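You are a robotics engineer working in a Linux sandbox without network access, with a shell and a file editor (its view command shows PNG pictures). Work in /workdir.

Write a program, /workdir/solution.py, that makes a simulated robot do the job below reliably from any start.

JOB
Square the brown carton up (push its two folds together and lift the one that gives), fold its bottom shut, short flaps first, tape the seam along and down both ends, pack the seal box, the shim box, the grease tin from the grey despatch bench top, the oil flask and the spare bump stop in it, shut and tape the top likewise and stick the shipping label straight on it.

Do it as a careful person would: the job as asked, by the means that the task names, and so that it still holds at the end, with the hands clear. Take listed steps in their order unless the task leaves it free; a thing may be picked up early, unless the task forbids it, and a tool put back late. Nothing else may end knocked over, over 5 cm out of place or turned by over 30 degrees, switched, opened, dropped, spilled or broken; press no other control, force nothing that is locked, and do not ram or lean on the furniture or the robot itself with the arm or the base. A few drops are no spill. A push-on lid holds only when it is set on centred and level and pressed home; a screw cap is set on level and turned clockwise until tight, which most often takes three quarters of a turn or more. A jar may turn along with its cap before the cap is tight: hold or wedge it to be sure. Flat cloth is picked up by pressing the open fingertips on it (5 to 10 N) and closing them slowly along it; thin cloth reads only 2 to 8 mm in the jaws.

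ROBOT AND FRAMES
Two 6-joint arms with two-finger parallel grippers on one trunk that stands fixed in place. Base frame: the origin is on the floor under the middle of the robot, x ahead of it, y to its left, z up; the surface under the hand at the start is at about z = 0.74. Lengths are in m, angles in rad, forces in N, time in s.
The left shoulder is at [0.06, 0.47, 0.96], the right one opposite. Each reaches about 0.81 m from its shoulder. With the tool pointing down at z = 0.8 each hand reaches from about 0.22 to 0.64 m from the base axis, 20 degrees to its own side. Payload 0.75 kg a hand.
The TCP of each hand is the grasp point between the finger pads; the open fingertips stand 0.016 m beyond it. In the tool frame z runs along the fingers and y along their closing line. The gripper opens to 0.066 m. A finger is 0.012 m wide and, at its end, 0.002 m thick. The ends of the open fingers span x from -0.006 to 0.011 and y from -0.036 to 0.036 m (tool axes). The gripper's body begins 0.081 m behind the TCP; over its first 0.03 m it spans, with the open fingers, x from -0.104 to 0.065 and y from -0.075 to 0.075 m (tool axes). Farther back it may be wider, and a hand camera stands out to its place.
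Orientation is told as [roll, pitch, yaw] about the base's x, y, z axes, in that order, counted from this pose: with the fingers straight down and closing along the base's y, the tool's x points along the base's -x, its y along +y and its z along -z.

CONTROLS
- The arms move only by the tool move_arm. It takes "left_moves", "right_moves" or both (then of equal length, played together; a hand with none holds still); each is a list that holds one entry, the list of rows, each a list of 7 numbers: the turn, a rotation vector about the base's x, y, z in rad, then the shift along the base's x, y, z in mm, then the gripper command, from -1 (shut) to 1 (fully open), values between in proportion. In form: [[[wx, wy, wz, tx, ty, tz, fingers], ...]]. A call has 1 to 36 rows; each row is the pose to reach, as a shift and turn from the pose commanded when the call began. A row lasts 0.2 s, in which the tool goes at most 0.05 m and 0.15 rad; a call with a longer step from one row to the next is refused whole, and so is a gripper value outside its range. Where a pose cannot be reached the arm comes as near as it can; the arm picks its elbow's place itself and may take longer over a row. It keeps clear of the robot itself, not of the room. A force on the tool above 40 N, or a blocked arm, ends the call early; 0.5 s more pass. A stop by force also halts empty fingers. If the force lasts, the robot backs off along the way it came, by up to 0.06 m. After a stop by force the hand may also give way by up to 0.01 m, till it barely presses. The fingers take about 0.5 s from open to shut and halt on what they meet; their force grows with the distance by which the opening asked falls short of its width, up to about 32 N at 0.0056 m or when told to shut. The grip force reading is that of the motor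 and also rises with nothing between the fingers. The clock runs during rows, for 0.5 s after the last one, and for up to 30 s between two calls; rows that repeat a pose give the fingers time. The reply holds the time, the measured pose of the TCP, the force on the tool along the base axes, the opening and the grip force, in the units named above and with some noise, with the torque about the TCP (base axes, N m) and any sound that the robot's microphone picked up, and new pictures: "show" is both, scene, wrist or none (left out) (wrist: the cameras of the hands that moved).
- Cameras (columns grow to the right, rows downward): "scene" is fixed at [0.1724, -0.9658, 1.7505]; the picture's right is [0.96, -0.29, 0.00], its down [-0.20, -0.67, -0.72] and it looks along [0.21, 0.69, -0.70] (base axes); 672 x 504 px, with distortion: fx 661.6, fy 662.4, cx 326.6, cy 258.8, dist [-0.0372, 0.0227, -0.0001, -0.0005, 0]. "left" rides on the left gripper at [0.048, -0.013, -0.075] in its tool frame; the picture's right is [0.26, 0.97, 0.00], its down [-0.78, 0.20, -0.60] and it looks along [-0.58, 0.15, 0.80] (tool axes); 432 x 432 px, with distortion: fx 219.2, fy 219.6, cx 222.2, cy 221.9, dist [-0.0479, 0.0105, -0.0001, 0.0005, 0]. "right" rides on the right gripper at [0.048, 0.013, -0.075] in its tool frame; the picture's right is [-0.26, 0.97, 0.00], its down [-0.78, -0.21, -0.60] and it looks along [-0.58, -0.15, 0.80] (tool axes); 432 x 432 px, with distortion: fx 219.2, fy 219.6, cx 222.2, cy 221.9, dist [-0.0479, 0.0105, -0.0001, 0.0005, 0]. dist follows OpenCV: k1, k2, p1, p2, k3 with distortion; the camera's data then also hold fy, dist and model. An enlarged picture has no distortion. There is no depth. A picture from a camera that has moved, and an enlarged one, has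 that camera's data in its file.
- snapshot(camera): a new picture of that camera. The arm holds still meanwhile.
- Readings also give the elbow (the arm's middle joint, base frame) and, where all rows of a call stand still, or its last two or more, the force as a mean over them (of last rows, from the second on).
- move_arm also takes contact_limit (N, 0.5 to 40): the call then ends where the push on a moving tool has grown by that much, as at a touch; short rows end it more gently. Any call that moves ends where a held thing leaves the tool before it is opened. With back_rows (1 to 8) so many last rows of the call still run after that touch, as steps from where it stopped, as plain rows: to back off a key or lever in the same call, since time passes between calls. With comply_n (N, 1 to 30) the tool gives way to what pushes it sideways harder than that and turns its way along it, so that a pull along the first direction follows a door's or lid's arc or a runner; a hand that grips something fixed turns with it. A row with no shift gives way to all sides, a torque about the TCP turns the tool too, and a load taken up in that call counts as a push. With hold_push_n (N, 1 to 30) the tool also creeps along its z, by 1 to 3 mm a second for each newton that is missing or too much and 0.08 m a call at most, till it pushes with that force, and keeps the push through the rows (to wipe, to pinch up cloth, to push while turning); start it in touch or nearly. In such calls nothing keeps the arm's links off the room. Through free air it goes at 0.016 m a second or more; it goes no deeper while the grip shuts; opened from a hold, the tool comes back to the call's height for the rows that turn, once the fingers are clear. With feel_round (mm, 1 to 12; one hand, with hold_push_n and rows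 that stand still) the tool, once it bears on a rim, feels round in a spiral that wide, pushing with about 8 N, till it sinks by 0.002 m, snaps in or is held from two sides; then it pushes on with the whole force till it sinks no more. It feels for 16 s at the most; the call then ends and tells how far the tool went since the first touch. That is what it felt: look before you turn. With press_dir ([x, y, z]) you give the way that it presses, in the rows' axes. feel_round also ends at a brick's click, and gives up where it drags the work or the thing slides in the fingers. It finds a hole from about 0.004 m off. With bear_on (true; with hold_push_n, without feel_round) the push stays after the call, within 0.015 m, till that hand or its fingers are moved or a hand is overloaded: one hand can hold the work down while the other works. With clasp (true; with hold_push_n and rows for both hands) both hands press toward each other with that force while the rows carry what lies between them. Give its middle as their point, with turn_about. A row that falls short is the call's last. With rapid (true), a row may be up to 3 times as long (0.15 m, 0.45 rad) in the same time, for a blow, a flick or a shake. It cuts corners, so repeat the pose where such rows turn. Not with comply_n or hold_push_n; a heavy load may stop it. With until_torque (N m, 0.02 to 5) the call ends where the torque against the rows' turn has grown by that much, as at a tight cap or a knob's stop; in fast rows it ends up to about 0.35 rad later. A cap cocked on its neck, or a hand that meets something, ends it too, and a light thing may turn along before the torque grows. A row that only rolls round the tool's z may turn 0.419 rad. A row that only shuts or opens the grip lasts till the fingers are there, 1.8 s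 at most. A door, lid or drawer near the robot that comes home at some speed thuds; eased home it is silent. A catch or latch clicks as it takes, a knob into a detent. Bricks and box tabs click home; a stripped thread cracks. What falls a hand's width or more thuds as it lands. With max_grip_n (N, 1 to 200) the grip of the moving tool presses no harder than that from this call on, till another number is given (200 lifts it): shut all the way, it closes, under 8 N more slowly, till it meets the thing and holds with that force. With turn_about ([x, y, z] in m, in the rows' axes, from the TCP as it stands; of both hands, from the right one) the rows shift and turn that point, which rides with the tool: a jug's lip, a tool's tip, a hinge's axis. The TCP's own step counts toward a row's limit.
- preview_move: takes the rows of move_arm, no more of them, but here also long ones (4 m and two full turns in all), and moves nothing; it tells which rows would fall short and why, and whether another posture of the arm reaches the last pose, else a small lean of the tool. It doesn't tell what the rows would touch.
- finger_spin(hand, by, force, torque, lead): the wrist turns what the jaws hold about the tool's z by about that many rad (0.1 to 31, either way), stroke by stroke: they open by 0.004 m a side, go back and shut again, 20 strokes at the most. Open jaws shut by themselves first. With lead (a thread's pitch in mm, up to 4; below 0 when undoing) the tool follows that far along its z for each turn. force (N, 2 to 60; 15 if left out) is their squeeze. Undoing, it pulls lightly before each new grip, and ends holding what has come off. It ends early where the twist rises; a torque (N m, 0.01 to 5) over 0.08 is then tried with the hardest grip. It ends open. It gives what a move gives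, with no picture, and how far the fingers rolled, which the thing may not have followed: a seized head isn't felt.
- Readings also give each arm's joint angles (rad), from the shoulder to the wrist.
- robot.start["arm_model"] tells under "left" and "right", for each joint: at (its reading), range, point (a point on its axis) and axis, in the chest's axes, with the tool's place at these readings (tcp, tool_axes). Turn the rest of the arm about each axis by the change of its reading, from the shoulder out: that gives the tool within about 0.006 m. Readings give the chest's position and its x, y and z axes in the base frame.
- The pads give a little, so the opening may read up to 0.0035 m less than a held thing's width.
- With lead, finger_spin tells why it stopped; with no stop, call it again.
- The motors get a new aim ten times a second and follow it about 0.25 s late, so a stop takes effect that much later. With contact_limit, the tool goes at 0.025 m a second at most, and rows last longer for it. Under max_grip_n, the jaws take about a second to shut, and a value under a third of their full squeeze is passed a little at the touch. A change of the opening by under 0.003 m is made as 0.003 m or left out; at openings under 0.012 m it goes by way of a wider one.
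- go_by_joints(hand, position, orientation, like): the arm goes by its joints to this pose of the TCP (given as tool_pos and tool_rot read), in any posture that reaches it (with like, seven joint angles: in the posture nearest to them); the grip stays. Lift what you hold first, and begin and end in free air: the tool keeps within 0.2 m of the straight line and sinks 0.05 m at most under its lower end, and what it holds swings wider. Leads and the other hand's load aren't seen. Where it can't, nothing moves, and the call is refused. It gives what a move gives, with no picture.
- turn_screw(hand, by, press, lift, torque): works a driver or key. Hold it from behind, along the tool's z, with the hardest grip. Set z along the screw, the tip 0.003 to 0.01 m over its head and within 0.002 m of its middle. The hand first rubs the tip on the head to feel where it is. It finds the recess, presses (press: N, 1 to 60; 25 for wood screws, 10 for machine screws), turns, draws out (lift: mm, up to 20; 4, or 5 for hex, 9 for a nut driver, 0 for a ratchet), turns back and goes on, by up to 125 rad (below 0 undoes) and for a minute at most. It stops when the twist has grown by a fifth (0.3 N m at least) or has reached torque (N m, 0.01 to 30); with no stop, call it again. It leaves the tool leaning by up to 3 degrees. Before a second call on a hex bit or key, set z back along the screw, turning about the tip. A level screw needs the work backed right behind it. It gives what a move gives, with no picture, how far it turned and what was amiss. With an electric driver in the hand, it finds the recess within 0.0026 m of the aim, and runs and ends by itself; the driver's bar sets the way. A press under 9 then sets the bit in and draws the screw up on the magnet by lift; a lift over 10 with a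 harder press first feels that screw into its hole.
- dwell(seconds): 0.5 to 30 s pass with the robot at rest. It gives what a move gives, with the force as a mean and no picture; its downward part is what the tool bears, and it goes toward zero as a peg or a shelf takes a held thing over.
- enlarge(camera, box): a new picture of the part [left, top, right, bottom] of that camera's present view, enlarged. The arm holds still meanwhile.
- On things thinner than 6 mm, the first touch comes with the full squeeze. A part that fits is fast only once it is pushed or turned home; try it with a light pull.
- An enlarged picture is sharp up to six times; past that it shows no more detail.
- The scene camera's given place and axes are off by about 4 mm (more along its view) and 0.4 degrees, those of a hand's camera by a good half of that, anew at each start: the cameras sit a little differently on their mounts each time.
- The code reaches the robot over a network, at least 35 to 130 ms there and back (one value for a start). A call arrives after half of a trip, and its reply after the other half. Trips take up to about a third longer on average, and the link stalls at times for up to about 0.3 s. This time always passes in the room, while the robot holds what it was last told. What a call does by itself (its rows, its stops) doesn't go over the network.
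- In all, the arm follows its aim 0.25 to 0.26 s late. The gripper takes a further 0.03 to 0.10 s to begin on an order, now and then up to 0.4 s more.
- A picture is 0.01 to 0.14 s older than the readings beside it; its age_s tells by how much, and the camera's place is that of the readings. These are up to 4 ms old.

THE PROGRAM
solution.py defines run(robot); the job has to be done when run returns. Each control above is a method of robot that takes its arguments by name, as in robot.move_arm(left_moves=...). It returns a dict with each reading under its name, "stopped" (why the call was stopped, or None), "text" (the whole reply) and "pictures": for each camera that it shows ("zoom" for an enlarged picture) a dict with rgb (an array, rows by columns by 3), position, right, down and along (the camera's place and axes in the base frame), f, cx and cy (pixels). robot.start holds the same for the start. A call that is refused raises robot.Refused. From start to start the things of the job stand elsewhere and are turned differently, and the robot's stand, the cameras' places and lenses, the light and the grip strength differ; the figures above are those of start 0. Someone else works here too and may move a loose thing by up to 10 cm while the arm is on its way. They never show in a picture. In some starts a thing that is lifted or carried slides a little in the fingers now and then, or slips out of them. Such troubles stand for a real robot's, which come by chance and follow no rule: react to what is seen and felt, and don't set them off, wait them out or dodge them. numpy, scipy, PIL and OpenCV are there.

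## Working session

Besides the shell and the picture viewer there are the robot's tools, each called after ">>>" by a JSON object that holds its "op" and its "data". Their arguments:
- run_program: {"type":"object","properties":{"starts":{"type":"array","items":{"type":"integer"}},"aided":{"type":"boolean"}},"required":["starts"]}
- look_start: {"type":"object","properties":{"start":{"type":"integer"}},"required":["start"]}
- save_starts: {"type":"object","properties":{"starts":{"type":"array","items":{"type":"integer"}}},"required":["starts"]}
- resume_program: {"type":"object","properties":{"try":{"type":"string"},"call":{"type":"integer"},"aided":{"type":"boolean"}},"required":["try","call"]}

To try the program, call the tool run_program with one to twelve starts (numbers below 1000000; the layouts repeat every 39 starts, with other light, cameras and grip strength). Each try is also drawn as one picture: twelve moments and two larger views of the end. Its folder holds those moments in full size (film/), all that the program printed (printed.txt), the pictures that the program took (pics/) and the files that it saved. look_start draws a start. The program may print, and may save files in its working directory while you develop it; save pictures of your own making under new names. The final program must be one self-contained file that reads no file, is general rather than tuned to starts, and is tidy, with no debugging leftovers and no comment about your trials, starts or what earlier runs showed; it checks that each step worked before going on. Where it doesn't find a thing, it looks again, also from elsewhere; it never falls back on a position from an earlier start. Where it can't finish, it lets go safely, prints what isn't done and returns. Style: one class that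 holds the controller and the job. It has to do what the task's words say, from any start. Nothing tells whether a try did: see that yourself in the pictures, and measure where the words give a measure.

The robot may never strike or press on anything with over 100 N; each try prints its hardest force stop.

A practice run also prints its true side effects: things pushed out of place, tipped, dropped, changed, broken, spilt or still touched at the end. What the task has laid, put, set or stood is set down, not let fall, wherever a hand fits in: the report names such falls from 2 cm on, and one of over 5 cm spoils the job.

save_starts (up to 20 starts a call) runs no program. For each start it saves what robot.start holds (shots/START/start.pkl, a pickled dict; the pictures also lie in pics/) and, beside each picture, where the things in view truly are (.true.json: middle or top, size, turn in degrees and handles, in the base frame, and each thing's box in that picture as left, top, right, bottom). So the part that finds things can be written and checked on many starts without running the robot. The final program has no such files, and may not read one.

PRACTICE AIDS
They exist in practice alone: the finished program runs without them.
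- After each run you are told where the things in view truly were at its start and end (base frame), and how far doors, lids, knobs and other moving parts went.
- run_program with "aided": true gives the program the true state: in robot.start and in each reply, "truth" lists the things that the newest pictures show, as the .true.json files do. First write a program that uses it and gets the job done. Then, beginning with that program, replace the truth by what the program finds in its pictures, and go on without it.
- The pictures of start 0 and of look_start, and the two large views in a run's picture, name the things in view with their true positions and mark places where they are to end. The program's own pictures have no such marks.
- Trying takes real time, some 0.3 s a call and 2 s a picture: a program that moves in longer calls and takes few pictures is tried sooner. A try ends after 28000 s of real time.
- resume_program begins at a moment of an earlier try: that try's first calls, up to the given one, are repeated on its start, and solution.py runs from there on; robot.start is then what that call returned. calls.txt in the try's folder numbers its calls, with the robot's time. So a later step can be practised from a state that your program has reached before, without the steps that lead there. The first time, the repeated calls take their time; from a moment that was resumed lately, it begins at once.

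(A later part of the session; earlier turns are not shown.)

```bash
cd /workdir; cat src/a_poses.py src/h_job.py
```

```text
# ---------------------------------------------------------------- poses of the hands at work


def at_left_fold(fold, x, z, dip):
    """The left fingertips on the bench as a stop for the flat carton's left fold."""
    return fold @ tip_pose([x - 0.006 * np.sin(dip), 0, z + 0.006 * np.cos(dip)], slope(X, dip), X)


def at_right_fold(fold, corner, push, lift=0.0):
    """The right fingertips against the right fold, which has risen with the walls."""
    spot = [LENGTH + WIDTH * np.cos(corner) - push + 0.0044, 0, WIDTH * np.sin(corner) + lift + 0.0041]
    return fold @ tip_pose(spot, slope(-X, 47 * DEG), -Z)


def hooked(fold, corner, push=0.0, lift=0.0):
    """The right hand with one finger on either side of the risen fold."""
    dip = 68 * DEG
    spot = np.array([LENGTH + WIDTH * np.cos(corner) - 0.066 / np.sin(dip) - push, 0, 2 * CARD + WIDTH * np.sin(corner) + lift])
    return fold @ tip_pose(spot + 0.033 * np.array([np.sin(dip), 0, -np.cos(dip)]), slope(-X, dip), -Y)


def on_blank(hand, fold, x):
    """An open hand on top of the flat carton."""
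    return fold @ tip_pose([x, 0, 0.015], slope([SIDE[hand], 0.6, 0], 68 * DEG), -Z)


def at_end_wall(hand, carton, spot, tilt, gap=0.0, roll=1):
    """Open fingertips on the hand's own end wall, in line with a spot inside the carton."""
    reach = LENGTH / 2 + CARD + gap + 0.006 * abs(np.sin(tilt))
    return carton @ tip_pose(spot - SIDE[hand] * reach * X, slope(SIDE[hand] * X, tilt), -roll * Z)


def standing_up(tube):
    """The way of the lying carton onto its far flaps, and the spot to hold it by."""
    way = [tube]
    for angle in np.linspace(0, np.pi / 2, 7):
        frame = tube @ pose(axes=rot(-X * angle))
        frame[2, 3] = TABLE + (WIDTH / 2 + CARD) * np.cos(angle) + ON_FLAPS * np.sin(angle)
        way.append(shifted(frame, 0.02 * Z))
    return way + [frame], np.array([0, 0.028, 0.02])


def turning_over(start, end):
    """The way of the carton from its open flaps onto its shut end, rolling in the air, and the spot to hold it by."""
    middle = shifted(end, (TABLE + 0.185 - end[2, 3]) * Z)
    way = [start, shifted(start, 0.02 * Z)] + [middle @ pose(axes=rot(X * roll * DEG)) for roll in range(0, 181, 18)]
    end = end @ pose(axes=rot(X * np.pi))
    return way + [blend(way[-1], shifted(end, 0.015 * Z), share) for share in (0.33, 0.67, 1)] + [end], -0.02 * Z


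def on_flap(side, angle, radius, lean, press=0.0):
    """A spot on the outer face of an upper flap (0 to 3), and a tool's z and x there."""
    out, short = heading((side - 1) * np.pi / 2), side % 2
    z, x = -np.sin(lean) * out - np.cos(lean) * Z, np.sin(lean) * Z - np.cos(lean) * out
    run, face = np.cos(angle) * Z - np.sin(angle) * out, np.cos(angle) * out + np.sin(angle) * Z
    crease = out * (LENGTH if short else WIDTH) / 2 + Z * CREASE[short]
    return crease + radius * run + face * (CARD + 0.006 * abs(x @ face) - press), z, x


def round_flap(hand, carton, angle=0.0, back=0.0):
    """The hand round its own end of the upright long flap that is nearer to the robot."""
    spot = on_flap(0, angle, 0.04, 0, CARD / 2)[0] - 0.09 * SIDE[hand] * X
    return carton @ tip_pose(spot, rot(-X * angle) @ slope(SIDE[hand] * X, 58 * DEG), -Z) @ pose(-back * Z)


def on_lid(hand, carton):
    """An open hand on top of the shut carton."""
    x, towards = {"left": (-0.106, -5), "right": (0.098, 155)}[hand]
    return carton @ tip_pose([x, 0, ON_END + 0.003], slope(heading(towards * DEG), 65 * DEG), -Z)


def inside_long_flap(hand, carton, degrees, rise=0.0):
    """The shut left hand against the inner face of the nearer long flap, the right hand against the farther one."""
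    spot = on_flap(1 - SIDE[hand], degrees * DEG, 0.066, 0, CARD + 0.005)[0] + [-0.02 * SIDE[hand], 0, rise]
    return leaned(hand, carton @ tip_pose(spot, slope(SIDE[hand] * X, 68 * DEG), -Z))


def on_short_flap(hand, carton, degrees, press=0.0):
    """The shut hand on its short flap, tilted so that its rail slips in between the long flaps."""
    radius, lean = np.interp(degrees, [100, 150], [0.058, 0.066]), np.interp(degrees, [105, 150], [18, 0]) * DEG
    spot, z, x = on_flap(2 + SIDE[hand], degrees * DEG, radius, lean, press)
    tilt = rot(X * 25 * DEG)
    return carton @ tip_pose(spot + 0.035 * Y, tilt @ z, tilt @ x)


def on_long_flap(hand, carton, degrees, press=0.0):
    """The shut right hand on its long flap; the open left hand on its own, and at last astride the seam."""
    angle = degrees * DEG
    if hand == "right":
        spot, z, _ = on_flap(0, angle, 0.056, 12 * DEG, press + 0.004 * np.cos(angle))
        return carton @ tip_pose(spot + 0.005 * X, rot(Y * 25 * DEG) @ z, -X)
    roll = rot(-X * np.interp(degrees, [0, 55, 90], [5, 25, 0]) * DEG)
    spot = on_flap(2, angle, 0.054, 0, press)[0] - 0.006 * np.cos(angle) * np.array([0, np.cos(angle), np.sin(angle)])
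    return carton @ pose(spot - 0.026 * X - 0.033 * roll[:, 1], roll @ axes(slope(X, 53 * DEG), -Z)) @ pose(-FINGERTIP)


def beside_seam(carton, press):
    """The left hand on the shut carton, clear of the tape gun's track."""
    return carton @ tip_pose([-0.03, 0.064, ON_END + 0.003 - press], slope(-Y, 55 * DEG), -Y)


def gun_frame(carton, x, z, dip):
    """The tape gun in the seam's plane with its roller at x, z of the carton, pointing along the seam and dipping."""
    return carton @ pose([x, 0, z], axes(-Y, slope(X, dip * DEG))) @ pose(-ROLLER)


def gun_grasp(lean, x=-0.042, z=0.025):
    """The tool across the handle, in the tape gun's frame."""
    return pose([x, -0.0165, z], axes(slope(X, (90 - lean) * DEG), X))


def hand_axes(lean, tilt):
    """A tool that points down, leans back about its closing line and tilts sideways (degrees)."""
    return rot(X * tilt * DEG) @ axes(slope(X, (90 - lean) * DEG), -X)


def into_slot(carton, name, held=None):
    """The way of the tool down to an item's place in the carton, for an item held at that frame of the tool.

    The hand is tilted and weaves, so that the fingers, the low and the high end of its rail pass the flaps' edges in turn.
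    """
    (x, y, z), lean = SLOTS[name]
    turn, half = hand_axes(lean, 24 * np.sign(y)), np.array(THINGS[name][:3]) * [1, 1, 0.5]
    held = pose(FINGERTIP, hand_axes(lean, 0).T) @ pose(-half[2] * Z) if held is None else held
    points = apply(held, CUBE * half + half[2] * Z) @ turn.T
    end = np.array([x - points[:, 0].mean(), y - turn[1] @ FINGERTIP, z + 0.002 - CREASE[1] - points[:, 2].min()])
    rail = ON_FLAPS + 0.083 * turn[2, 2]
    weave = [(-0.01, ON_FLAPS + 0.06), (-0.01, ON_FLAPS + 0.015), (0.011, rail + 0.058), (0.011, rail + 0.022),
             (-0.011, rail + 0.002), (-0.011, rail - 0.036), (0, end[2] + 0.008), (0, end[2])]
    return [carton @ pose([end[0], end[1] + aside * np.sign(y), max(height, end[2])], turn) for aside, height in weave]


def at_label(label, back=0.0, up=0.0):
    """The left hand with a finger under and one over the edge of the label that overhangs its feeder."""
    return label @ tip_pose([-0.045 - back, 0, 0.075 + up], slope(X, 20 * DEG), Y)


def laying_label(carton, x, z):
    return carton @ tip_pose([x, LABEL_Y, ON_END + z], slope(X, 25 * DEG), Y)


def dabbing(carton, x, y, z):
    """The shut right hand over a spot of the label."""
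    return carton @ tip_pose([x, LABEL_Y + y, ON_END + z], slope([-0.3, 1, 0], 65 * DEG), X)



    # ------------------------------------------------------------ packing and labelling

    def pack(self, name):
        """Sets an item down at its place in the carton."""

        def choose(place):
            for grasp in self.packing_grasps(name, place):
                return grasp
            raise Trouble(f"the {name} cannot be gripped for packing")

        if self.packed(name):
            print(f"The {name} slipped out of the fingers into the carton.")
            return
        self.spot(name)
        for _ in range(3):
            if not self.packing_grasps(name, self.places[name]):
                self.park(name)
        self.take_item(name, "left", choose)
        way = into_slot(self.carton, name, self.held["left"][1])
        over = leaned("left", way[0])
        self.travel(left=over)
        for end in (2, 4, 6):
            self.move(speed=0.06, left=way[max(end - 2, 1):end])
            if self.offset("left")[2] > 0.013:
                self.move(speed=0.08, free=["left"], left=way[end - 2:0:-1] + [over])
                self.locate(["left"], 0.02, 0.1)
                raise Trouble("the hand came down on a flap")
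        self.move(speed=0.025, left=way[6:])
        if not self.holds("left"):
            raise Trouble(f"the {name} slipped out")
        self.release("left")
        self.move(speed=0.08, free=["left"], left=[shifted(way[-1], 0.12 * Z), over])
        self.locate(["left"], 0.02, 0.05)
        if not self.packed(name):
            raise Trouble(f"the {name} is not in the carton")
        del self.blocks[name]

    def packed(self, name):
        return (np.abs(apply(inverse(self.carton), self.places[name][:3, 3])[:2]) < [LENGTH / 2, WIDTH / 2]).all()

    def take_label(self):
        label = self.spot("label")
        self.travel(grip={"left": -0.3}, left=at_label(label, 0.04))
        self.settle("left")
        self.move(speed=0.05, free=["left"], left=at_label(label))
        self.settle("left")
        self.move(grip={"left": -1}, rest=5, options={"max_grip_n": 200})
        self.move(speed=0.04, left=[at_label(label, 0.01, 0.02), at_label(label, 0.03, 0.08)])
        self.move(free=["left"], left=at_label(label, 0.05, 0.2))

    def stick_label(self):
        """Lays the label lengthwise on the carton's top and presses it on."""
        carton = self.carton
        self.travel(left=laying_label(carton, -0.021, 0.14))
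        self.move(free=["left"], left=laying_label(carton, -0.021, 0.09))
        self.settle("left")
        self.move(speed=0.04, left=[laying_label(carton, x, z) for x, z in ((-0.021, 0.06), (-0.029, 0.04), (-0.036, 0.02), (-0.039, 0.008))])
        self.travel(grip={"right": -1}, right=dabbing(carton, 0.04, 0, 0.03))
        self.move(speed=0.025, right=dabbing(carton, 0.04, 0, -0.008))
        self.move(grip={"left": -0.7}, rest=3)
        self.move(speed=0.03, left=laying_label(carton, -0.065, 0.014))
        self.move(free=["left"], left=laying_label(carton, -0.12, 0.06))
        for x, y in ((0, 0), (-0.04, 0), (-0.04, 0.022), (0.04, 0.022), (0.04, -0.022), (-0.04, -0.022)):
            self.move(speed=0.06, free=["right"], right=[shifted(self.goal["right"], 0.025 * Z), dabbing(carton, x, y, 0.012)])
            self.move(speed=0.025, right=dabbing(carton, x, y, -0.008))
        self.move(free=["right"], right=self.raised("right", 0.08))

    # ------------------------------------------------------------ the job

    def recover(self):
        """Gets both hands free and empty after a step went wrong."""
        for hand in SIDE:
            if hand in self.held and not self.holds(hand):
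                self.release(hand, 0.066)
            start = self.goal[hand] if hand in self.held else self.back_off(hand, 0.015)
            self.move(speed=0.06, free=[hand], **{hand: [start, leaned(hand, shifted(start, 0.06 * Z))]})
        for hand, (name, _) in list(self.held.items()):
            if name == "tape gun":
                self.return_gun()
            else:
                self.set_down(hand, self.places[name])

    def attempt(self, step, *arguments, tries=4):
        """Does a step, and begins it anew if it goes wrong."""
        for count in range(1, tries + 1):
            try:
                if self.upset:
                    self.recover()
                    self.upset = False
                return step(*arguments)
            except Trouble as trouble:
                self.note_trouble(trouble)
                if count == tries:
                    raise

    def note_trouble(self, trouble):
        print("Trouble:", trouble)
        self.upset = True

    def prepare(self):
        self.survey()
        self.plan()

    def to_work_place(self):
        self.shift(self.work_place)

    def to_pack_place(self):
        self.locate(corner=0.03, flaps=0.02)
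        self.shift(self.pack_place, 0.03)

    def label(self):
        self.take_label()
        self.stick_label()

    def steps(self):
        return [("survey", self.prepare), ("clear", self.clear_bench), ("square", self.square), ("stand", self.stand_up),
                ("short1", self.fold_short_flaps), ("place1", self.to_work_place), ("long1", self.fold_long_flaps),
                ("gun1", self.take_gun), ("sight1", self.sight_gun), ("bottom", self.run_tape), ("return1", self.return_gun),
                ("back", self.to_pack_place), ("turn", self.turn_over), *[(name.split()[0], self.pack, name) for name in SLOTS],
                ("short2", self.fold_short_flaps), ("place2", self.to_work_place), ("long2", self.fold_long_flaps),
                ("gun2", self.take_gun), ("sight2", self.sight_gun), ("top", self.run_tape), ("return2", self.return_gun),
                ("label", self.label)]
```

```bash
cd /workdir; cat src/b_vision.py; cat dev/lab.py
```

```text
# ---------------------------------------------------------------- pictures


def arm_foot(hand, errors):
    return shifted(turned(np.eye(4), errors[6:9], shoulder(hand)), errors[9:12])


def true_pose(hand, errors, joints):
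    """True tool pose for joint readings. Errors: six joint offsets, the arm's turn and shift, its camera's."""
    return arm_foot(hand, errors) @ forward(hand, joints + errors[:6])


def camera_pose(picture):
    left, _, right = np.linalg.svd(np.array([picture["right"], picture["down"], picture["along"]], float).T)
    return pose(picture["position"], left @ right)


def straighten(picture):
    """The picture's lens matrix and its colours, free of distortion."""
    lens = np.array([[picture["f"], 0, picture["cx"]], [0, picture["f"], picture["cy"]], [0, 0, 1]])
    rgb = picture["rgb"]
    if "dist" in picture:
        real = lens + np.diag([0, picture["fy"] - picture["f"], 0])
        rgb = cv2.undistort(rgb, real, np.array(picture["dist"], float), None, lens)
    return lens, cv2.GaussianBlur(rgb.astype(np.float32), (0, 0), 0.7)


def bench_colour(view, eye, rgb):
    """The colour of the grey bench in this view, or None if too little of it shows."""
    pixels = np.round(project(view, eye, level_grid((0.25, -0.75), (0.53, 0.35), 0.006, TABLE).reshape(-1, 3)))
    columns, rows = pixels[((pixels >= 0) & (pixels < rgb.shape[1::-1])).all(axis=1)].astype(int).T
    colours = rgb[rows, columns]
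    colours = colours[(colours.min(axis=1) > np.maximum(0.75 * colours.max(axis=1), 60)) & (colours[:, 2] > 0.95 * colours[:, 0])]
    if len(colours) < 200:
        return None
    return np.median(colours[colours[:, 1] > 0.7 * np.percentile(colours[:, 1], 80)], axis=0)


def band(value, low, high, soft):
    return np.clip(np.minimum(value - low, high - value) / soft + 0.5, 0, 1)


def colour_maps(rgb):
    """A map of each colour that matters, from a picture in which the bench is 1, 1, 1."""
    hue, saturation, value = np.moveaxis(cv2.cvtColor(rgb, cv2.COLOR_RGB2HSV), 2, 0)
    hue = (hue + 60) % 360 - 60
    maps = {name: band(hue, *hues, 5) * band(saturation, *saturations, 0.1) * band(value, dark, 9, 0.15)
            for name, (hues, saturations, dark) in COLOURS.items()}
    return dict(maps, value=value, warmth=rgb[..., 0] - rgb[..., 2], dark=band(value, -1, 0.6, 0.3),
                light=np.log(np.clip(cv2.morphologyEx(rgb.min(axis=2), cv2.MORPH_CLOSE, np.ones((5, 5))), 0.7, 1.5)))


def level_grid(low, high, step, height):
    """Points on a level plane; rows run along x and columns along y."""
    return np.stack(np.meshgrid(*[np.arange(a, b, step) for a, b in zip(low, high)], [height], indexing="ij"), -1)[:, :, 0]


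def project(view, eye, points):
    local = (np.asarray(points, float) - eye[:3, 3]) @ eye[:3, :3]
    return local[..., :2] / np.maximum(local[..., 2:], 1e-3) * view["lens"][0, 0] + view["lens"][:2, 2]


def sample(image, pixels):
    return map_coordinates(image, [pixels[..., 1], pixels[..., 0]], order=1)


def fill_hull(mask, pixels):
    cv2.fillConvexPoly(mask, cv2.convexHull(np.round(np.clip(pixels, -9000, 9000) * 16).astype(np.int32)), 1, shift=4)


def silhouette(view, eye, boxes):
    mask = np.zeros(view["value"].shape, np.uint8)
    for pixels in project(view, eye, corners(boxes)):
        fill_hull(mask, pixels)
    return mask


def box_points(boxes, which, spots):
    middles, turns, halves = boxes
    return middles[which] + np.einsum("ni,nij->nj", spots * halves[which], turns[which])


def outline(view, eye, boxes):
    """Points on the boxes' edges that lie on their common outline: boxes, spots, pixels and normals."""
    which, spots, runs = [], [], []
    for k, half in enumerate(boxes[2]):
        for axis in np.nonzero(half > 0.004)[0]:
            steps = (np.arange(int(half[axis] / 0.005) + 1) + 0.5) / (int(half[axis] / 0.005) + 1) * 2 - 1
            for corner in CUBE[CUBE[:, axis] > 0]:
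                spots.append(np.where(np.arange(3) == axis, steps[:, None], corner))
                which += [k] * len(steps)
                runs += [boxes[1][k, axis]] * len(steps)
    which, spots, runs = np.array(which), np.concatenate(spots), np.array(runs)
    points = box_points(boxes, which, spots)
    pixels = project(view, eye, points)
    normals = (project(view, eye, points + 1e-3 * runs) - pixels)[:, ::-1] * [1, -1]
    normals /= np.linalg.norm(normals, axis=1)[:, None] + 1e-9
    beyond = np.einsum("nci,ni->nc", project(view, eye, corners(boxes))[which] - pixels[:, None], normals)
    normals *= -np.sign(beyond.mean(axis=1))[:, None]
    keep = (np.minimum(beyond.max(axis=1), -beyond.min(axis=1)) < 0.01) & ((points - eye[:3, 3]) @ eye[:3, 2] > 0.03)
    mask = silhouette(view, eye, boxes).astype(np.float32)
    for off in (2, 4):
        keep &= sample(mask, pixels + off * normals) < 0.3
    keep &= sample(view["known"], pixels) > 0.99
    return which[keep], spots[keep], pixels[keep], normals[keep]


def warm_edges(view, pixels, normals, reach):
    """How far along each normal, within reach, a warm colour ends; NaN where it does not."""
    steps = np.arange(-reach - 3, reach + 3.1, 0.5)
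    line = pixels[:, None] + normals[:, None] * steps[:, None]
    warmth, known = sample(view["warmth"], line), sample(view["known"], line) > 0.99
    fall = warmth[:, 4:-8] - warmth[:, 8:-4]
    fall *= known[:, :-12] & known[:, 12:] & (warmth[:, :-12] > 0.1) & (warmth[:, 12:] < 0.5 * warmth[:, :-12])
    weighted = fall / np.maximum(warmth[:, :-12], 0.2) / (1 + 0.7 * (steps[6:-6] / reach) ** 2)
    best = np.clip(weighted.argmax(axis=1), 1, fall.shape[1] - 2)
    before, peak, after = (fall[np.arange(len(best)), best + k] for k in (-1, 0, 1))
    offset = steps[6:-6][best] + np.clip(0.25 * (before - after) / np.minimum(before - 2 * peak + after, -1e-6), -1, 1)
    return np.where((peak > 0.04) & (before > 0) & (after > 0), offset, np.nan)


def fit_outline(views, scene, spread, reaches, start=None):
    """Fits a warm coloured thing's outline to views. scene(x) gives its boxes and the cameras' poses.

    Returns x, whose parts lie about 0 by spread, and the share of the visible outline that fits.
    """
    x, spread = np.zeros(len(spread)) if start is None else np.array(start, float), np.array(spread, float)
    for reach in reaches:
        (boxes, eyes), edges, count = scene(x), [], 0
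        for view, eye in zip(views, eyes):
            which, spots, pixels, normals = outline(view, eye, boxes)
            scale = view["lens"][0, 0] / np.linalg.norm(boxes[0].mean(axis=0) - eye[:3, 3])
            offsets = warm_edges(view, pixels, normals, max(2.0, round(reach * scale)))
            found = np.isfinite(offsets)
            edges.append((which[found], spots[found], (pixels + normals * offsets[:, None])[found], normals[found], scale))
            count += len(found)

        def misfit(guess):
            boxes, eyes = scene(guess)
            return np.concatenate([((project(view, eye, box_points(boxes, which, spots)) - pixels) * normals).sum(axis=1) / scale
                                   for view, eye, (which, spots, pixels, normals, scale) in zip(views, eyes, edges)])

        for _ in range(3):
            gaps = misfit(x)
            slopes = np.array([misfit(x + step) - gaps for step in np.diag(1e-3 * spread)]).T / 1e-3
            weights = 1 / (1 + (4 * gaps / reach) ** 2) / (0.6 * reach) ** 2
            normal = slopes.T @ (weights[:, None] * slopes) + np.eye(len(x))
            x -= spread * np.linalg.solve(normal, slopes.T @ (weights * gaps) + x / spread)
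    return x, np.sum(np.abs(misfit(x)) < 0.002) / max(count, 20)


def search(score, spread, rounds=7, count=60):
    """Seeks the best scoring x near 0 by ever narrower random draws."""
    chance, x, spread = np.random.default_rng(0), np.zeros(len(spread)), np.array(spread, float)
    for _ in range(rounds):
        draws = np.r_[[x], x + spread * chance.normal(size=(count, len(x)))]
        best = draws[np.argsort([-score(draw) for draw in draws])[:count // 6]]
        x, spread = best.mean(axis=0), 0.3 * spread + 0.7 * best.std(axis=0)
    return x


def fit_shape(views, eyes, boxes, colours, spread):
    """Finds x so that boxes(x) fit a thing of these colours in the views; gives x and the share of the outline that fits."""
    middle = boxes(np.zeros(len(spread)))[0].mean(axis=0)
    worth = [(sum(view[colour] for colour in colours) - 0.5) * view["known"] * np.sum(((eye[:3, 3] - middle) / view["lens"][0, 0]) ** 2)
             for view, eye in zip(views, eyes)]

    def cover(x):
        shape = boxes(x)
        return sum(cv2.sumElems(part * silhouette(view, eye, shape))[0] for view, eye, part in zip(views, eyes, worth))

    return max((fit_outline(views, lambda x: (boxes(x), eyes), spread, (0.02, 0.01, 0.005, 0.003), start)
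                for start in (None, search(cover, spread))), key=lambda fit: fit[1])


def camera_shift(views):
    """How far a hand's camera sits from its given place, judged by the open fingertips in its views."""
    value, mount = np.median([view["value"] for view in views], axis=0), np.mean([view["mount"] for view in views], axis=0)
    offsets = np.array([-4, -2, -1, 1, 2, 4])

    def contrast(shift):
        total = 0
        for side in (-1, 1):
            ends = project(views[0], shifted(mount, shift), FINGER_EDGES * [1, side, 1])
            for start, end in zip(ends, ends[1:]):
                across = offsets[:, None, None] * side * unit((end - start)[::-1] * [-1, 1])
                total += np.sum(sample(value, np.linspace(start, end, 12)[1:-1] + across).T / offsets)
        return total

    return search(contrast, [0.003] * 3, rounds=10)


def from_above(views, eyes, names, height, low, high, step):
    """The views' mean of each named map on a level plane, the plane's points and how well each is seen."""
    grid = level_grid(low, high, step, height)
    sums, total = np.zeros((len(names), *grid.shape[:2]), np.float32), np.zeros(grid.shape[:2], np.float32)
    for view, eye in zip(views, eyes):
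        pixels = project(view, eye, grid).astype(np.float32)
        distance = np.linalg.norm(grid - eye[:3, 3], axis=2)
        weight = cv2.remap(view["known"], pixels, None, cv2.INTER_LINEAR) * ((eye[2, 3] - height) / distance) ** 4
        weight *= np.minimum(view["lens"][0, 0] / distance / 1000, 1.5) ** 2
        sums += [weight * cv2.remap(view[name], pixels, None, cv2.INTER_LINEAR) for name in names]
        total += weight
    return dict(zip(names, sums / (total + 1e-4))), grid, total


def patch(shape, points):
    """Which points lie in a disc or a rectangle."""
    local = points - shape[:2]
    return np.linalg.norm(local, axis=-1) < shape[2] if len(shape) == 3 else (np.abs(local) < shape[2:]).all(axis=-1)


def match(maps, grid, pattern, angles):
    """The best place for a pattern in maps from above: its score and its frame."""
    step = grid[1, 0, 0] - grid[0, 0, 0]
    size = max(np.linalg.norm(shape[:2]) + np.linalg.norm(shape[2:]) for _, _, shape, *_ in pattern)
    line = step * np.arange(-int(size / step), int(size / step) + 1)
    best = -np.inf, None
    for angle in angles:
        points = np.stack(np.meshgrid(line, line, indexing="ij"), -1) @ rot(Z * angle)[:2, :2]
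        kernels = {}
        for name, weight, shape, *holes in pattern:
            part = patch(np.array(shape), points) & ~np.any([patch(np.array(hole), points) for hole in holes], axis=0)
            kernels[name] = kernels.get(name, 0) + weight * part / part.sum()
        score = sum(cv2.filter2D(maps[name], -1, kernel, borderType=cv2.BORDER_REPLICATE) for name, kernel in kernels.items())
        if score.max() > best[0]:
            best = score.max(), pose(grid[np.unravel_index(score.argmax(), score.shape)], rot(Z * angle))
    return best
"""dev wrapper round src/*: logging, truth, checkpoints"""
from scipy.optimize import least_squares
import glob,pickle,os,sys,json,time
for _f in sorted(glob.glob('/workdir/src/*.py')):
    if os.path.basename(_f)[0] in 'ab': exec(compile(open(_f).read(),_f,'exec'))
_fs=[f for f in sorted(glob.glob('/workdir/src/*.py')) if os.path.basename(f)[0] not in 'abz']
_t=''.join(open(f).read() for f in _fs); open('/workdir/tmp/_cls.py','w').write(_t); exec(compile(_t,'/workdir/tmp/_cls.py','exec'))
np.set_printoptions(precision=3,suppress=True,linewidth=200)
WALLS=('front','right','back','left')
NOSAVE=('robot','out','views','raw')
class Lab(Packer):
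    def __init__(s,robot,resume=None):
        s.robot=robot; s.out=open('log.txt','w'); s.views=[]
        if resume:
            s.__dict__.update(pickle.load(open(glob.glob(f'/workdir/runs/{resume[0]}*/ck_{resume[1]}.pkl')[0],'rb'))); s.state.update(robot.start); return
        super().__init__(robot); s.n=0; s.truth={}; s.true_flaps=np.zeros(8); s.take(robot.start)
    def dry(s): return 'Fake' in str(s.robot)
    def p(s,*a): print(f'[{s.n} {s.state.get("time_s"):.0f}]',*a,file=s.out,flush=True)
    def take(s,r):
        s.fresh={t['name'].replace('brown carton ','').replace('brown ',''):t for t in r.get('truth',[]) or []}; s.truth.update(s.fresh)
    def call(s,name,**k):
        r=super().call(name,**k); s.n+=1; s.take(r); s.raw=r
        ex=[l[:160] for l in r['text'].split('\n') if not l.startswith(('time_s','left_','right_','chest','left joints','right joints','taken','stops so')) and name!='enlarge']
        if ex: s.p('text',ex)
        return r
    def picture(s,camera,box=None):
        v=super().picture(camera,box); v['n']=s.n
        s.views.append(dict(n=s.n,camera=camera,box=box,picture=next(iter(s.raw['pictures'].values())),state={k:a for k,a in s.state.items() if k not in('pictures','text','truth')},truth=s.fresh,tag=getattr(s,'tag',''))); return v
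    def st(s,*a,hands=SIDE):
        s.p(*a,*[f"{h[0].upper()} {s.tool(h)[:3,3]} e{((s.tool(h)-s.goal[h])[:3,3]*1e3).round(0)} F{np.round(s.state[h+'_force']).astype(int)} o{s.state[h+'_opening']:.4f}" for h in hands])
    def true_carton(s):
        """frame with z to the bottom flaps, corner angle, flaps (bottom, top)"""
        T=s.truth; th=[T[w]['now'] if w!='back wall' else 180-T[w]['now'] for w in('left wall','right wall','back wall') if w in T]; th=np.mean(th)*DEG if th else np.pi/2
        names=['carton','right wall','back wall','left wall']+[f'{w} {e} flap' for e in('bottom','top') for w in WALLS]
        for k,n in enumerate(names[4:]):
            if n in T: s.true_flaps[k]=T[n]['now']*DEG
        M=carton_panels(np.eye(4),th,s.true_flaps)[0]; K=[k for k,n in enumerate(names) if n in T]
        if len(K)<3: return None,th,s.true_flaps
        A=M[K]; B=np.array([T[names[k]]['centre'] for k in K]); R=Rotation.align_vectors(B-B.mean(0),A-A.mean(0))[0].as_matrix()
        return pose(B.mean(0)-R@A.mean(0),R),th,s.true_flaps.copy()
    def tell(s,tag='',cams=('scene',)):
        if cams: s.truth={}
        for c in cams: s.picture(c)
        C,th,f=s.true_carton(); T=s.truth; fl=' '.join(e[0]+'['+' '.join(f"{T[f'{w} {e} flap']['now']:.0f}" if f'{w} {e} flap' in T else '?' for w in WALLS)+']' for e in('bottom','top'))
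        s.p(tag,*(() if C is None else ('TRUE',C[:3,3],f'{bearing(C[:3,0])/DEG:.1f}','z',C[:3,2].round(2))),f'th{th/DEG:.0f}',fl); return C,th,f
    def ck(s,name):
        s.call('dwell',seconds=0.5); d={k:v for k,v in s.__dict__.items() if k not in NOSAVE}; d['state']={k:v for k,v in s.state.items() if k!='pictures'}
        pickle.dump(d,open(f'ck_{name}.pkl','wb')); s.p('CK',name,s.n)
    def save(s): pickle.dump(dict(views=s.views,**{k:v for k,v in s.__dict__.items() if k in('errors','grey','mount','fold')}),open('views.pkl','wb'))
class Replay(Lab):
    """offline access to the pictures of a run"""
    def __init__(s,run):
        s.dir=glob.glob(f'/workdir/runs/{run}')[0]; d=pickle.load(open(s.dir+'/views.pkl','rb')); s.saved=d.pop('views'); s.__dict__.update(d); s.n=0; s.out=sys.stdout; s.truth={}; s.true_flaps=np.zeros(8)
        for v in s.saved: s.truth.update(v['truth'])
    def call(s,name,**k): return dict(pictures={'x':s.cur['picture']})
    def get(s,v):
        s.cur=v; s.state=v['state']; w=Packer.picture(s,v['camera']); w.update(n=v['n'],raw=v,tag=v['tag'],level=s.grey[v['camera']]); return w
def rgb_of(view):
    p=view['raw']['picture']; L=view['lens']
    return cv2.undistort(p['rgb'],L+np.diag([0,p['fy']-p['f'],0]),np.array(p['dist'],float),None,L) if 'dist' in p else p['rgb'].copy()
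def sheet(ims,cols,path='/workdir/tmp/m1.png',scale=1.):
    ims=[cv2.resize(i,None,fx=scale,fy=scale,interpolation=cv2.INTER_AREA) for i in ims]
    h=max(i.shape[0] for i in ims); w=max(i.shape[1] for i in ims); M=np.zeros((h*-(-len(ims)//cols),w*cols,3),np.uint8)
    for k,i in enumerate(ims): M[k//cols*h:k//cols*h+i.shape[0],k%cols*w:k%cols*w+i.shape[1]]=i if i.ndim==3 else i[...,None]
    cv2.imwrite(path,M[...,::-1])
def overlay(s,view,boxes):
    im=rgb_of(view); im[view['known']<.5]=im[view['known']<.5]//2+np.uint8([0,0,70])
    if boxes is not None:
        w,sp,px,n=outline(view,s.eye(view),boxes); o=warm_edges(view,px,n,2.)
        for u,k in zip(px,o): cv2.circle(im,np.round(u).astype(int).tolist(),1,(0,255,0) if np.isfinite(k) else (255,0,255),-1)
    return im
```

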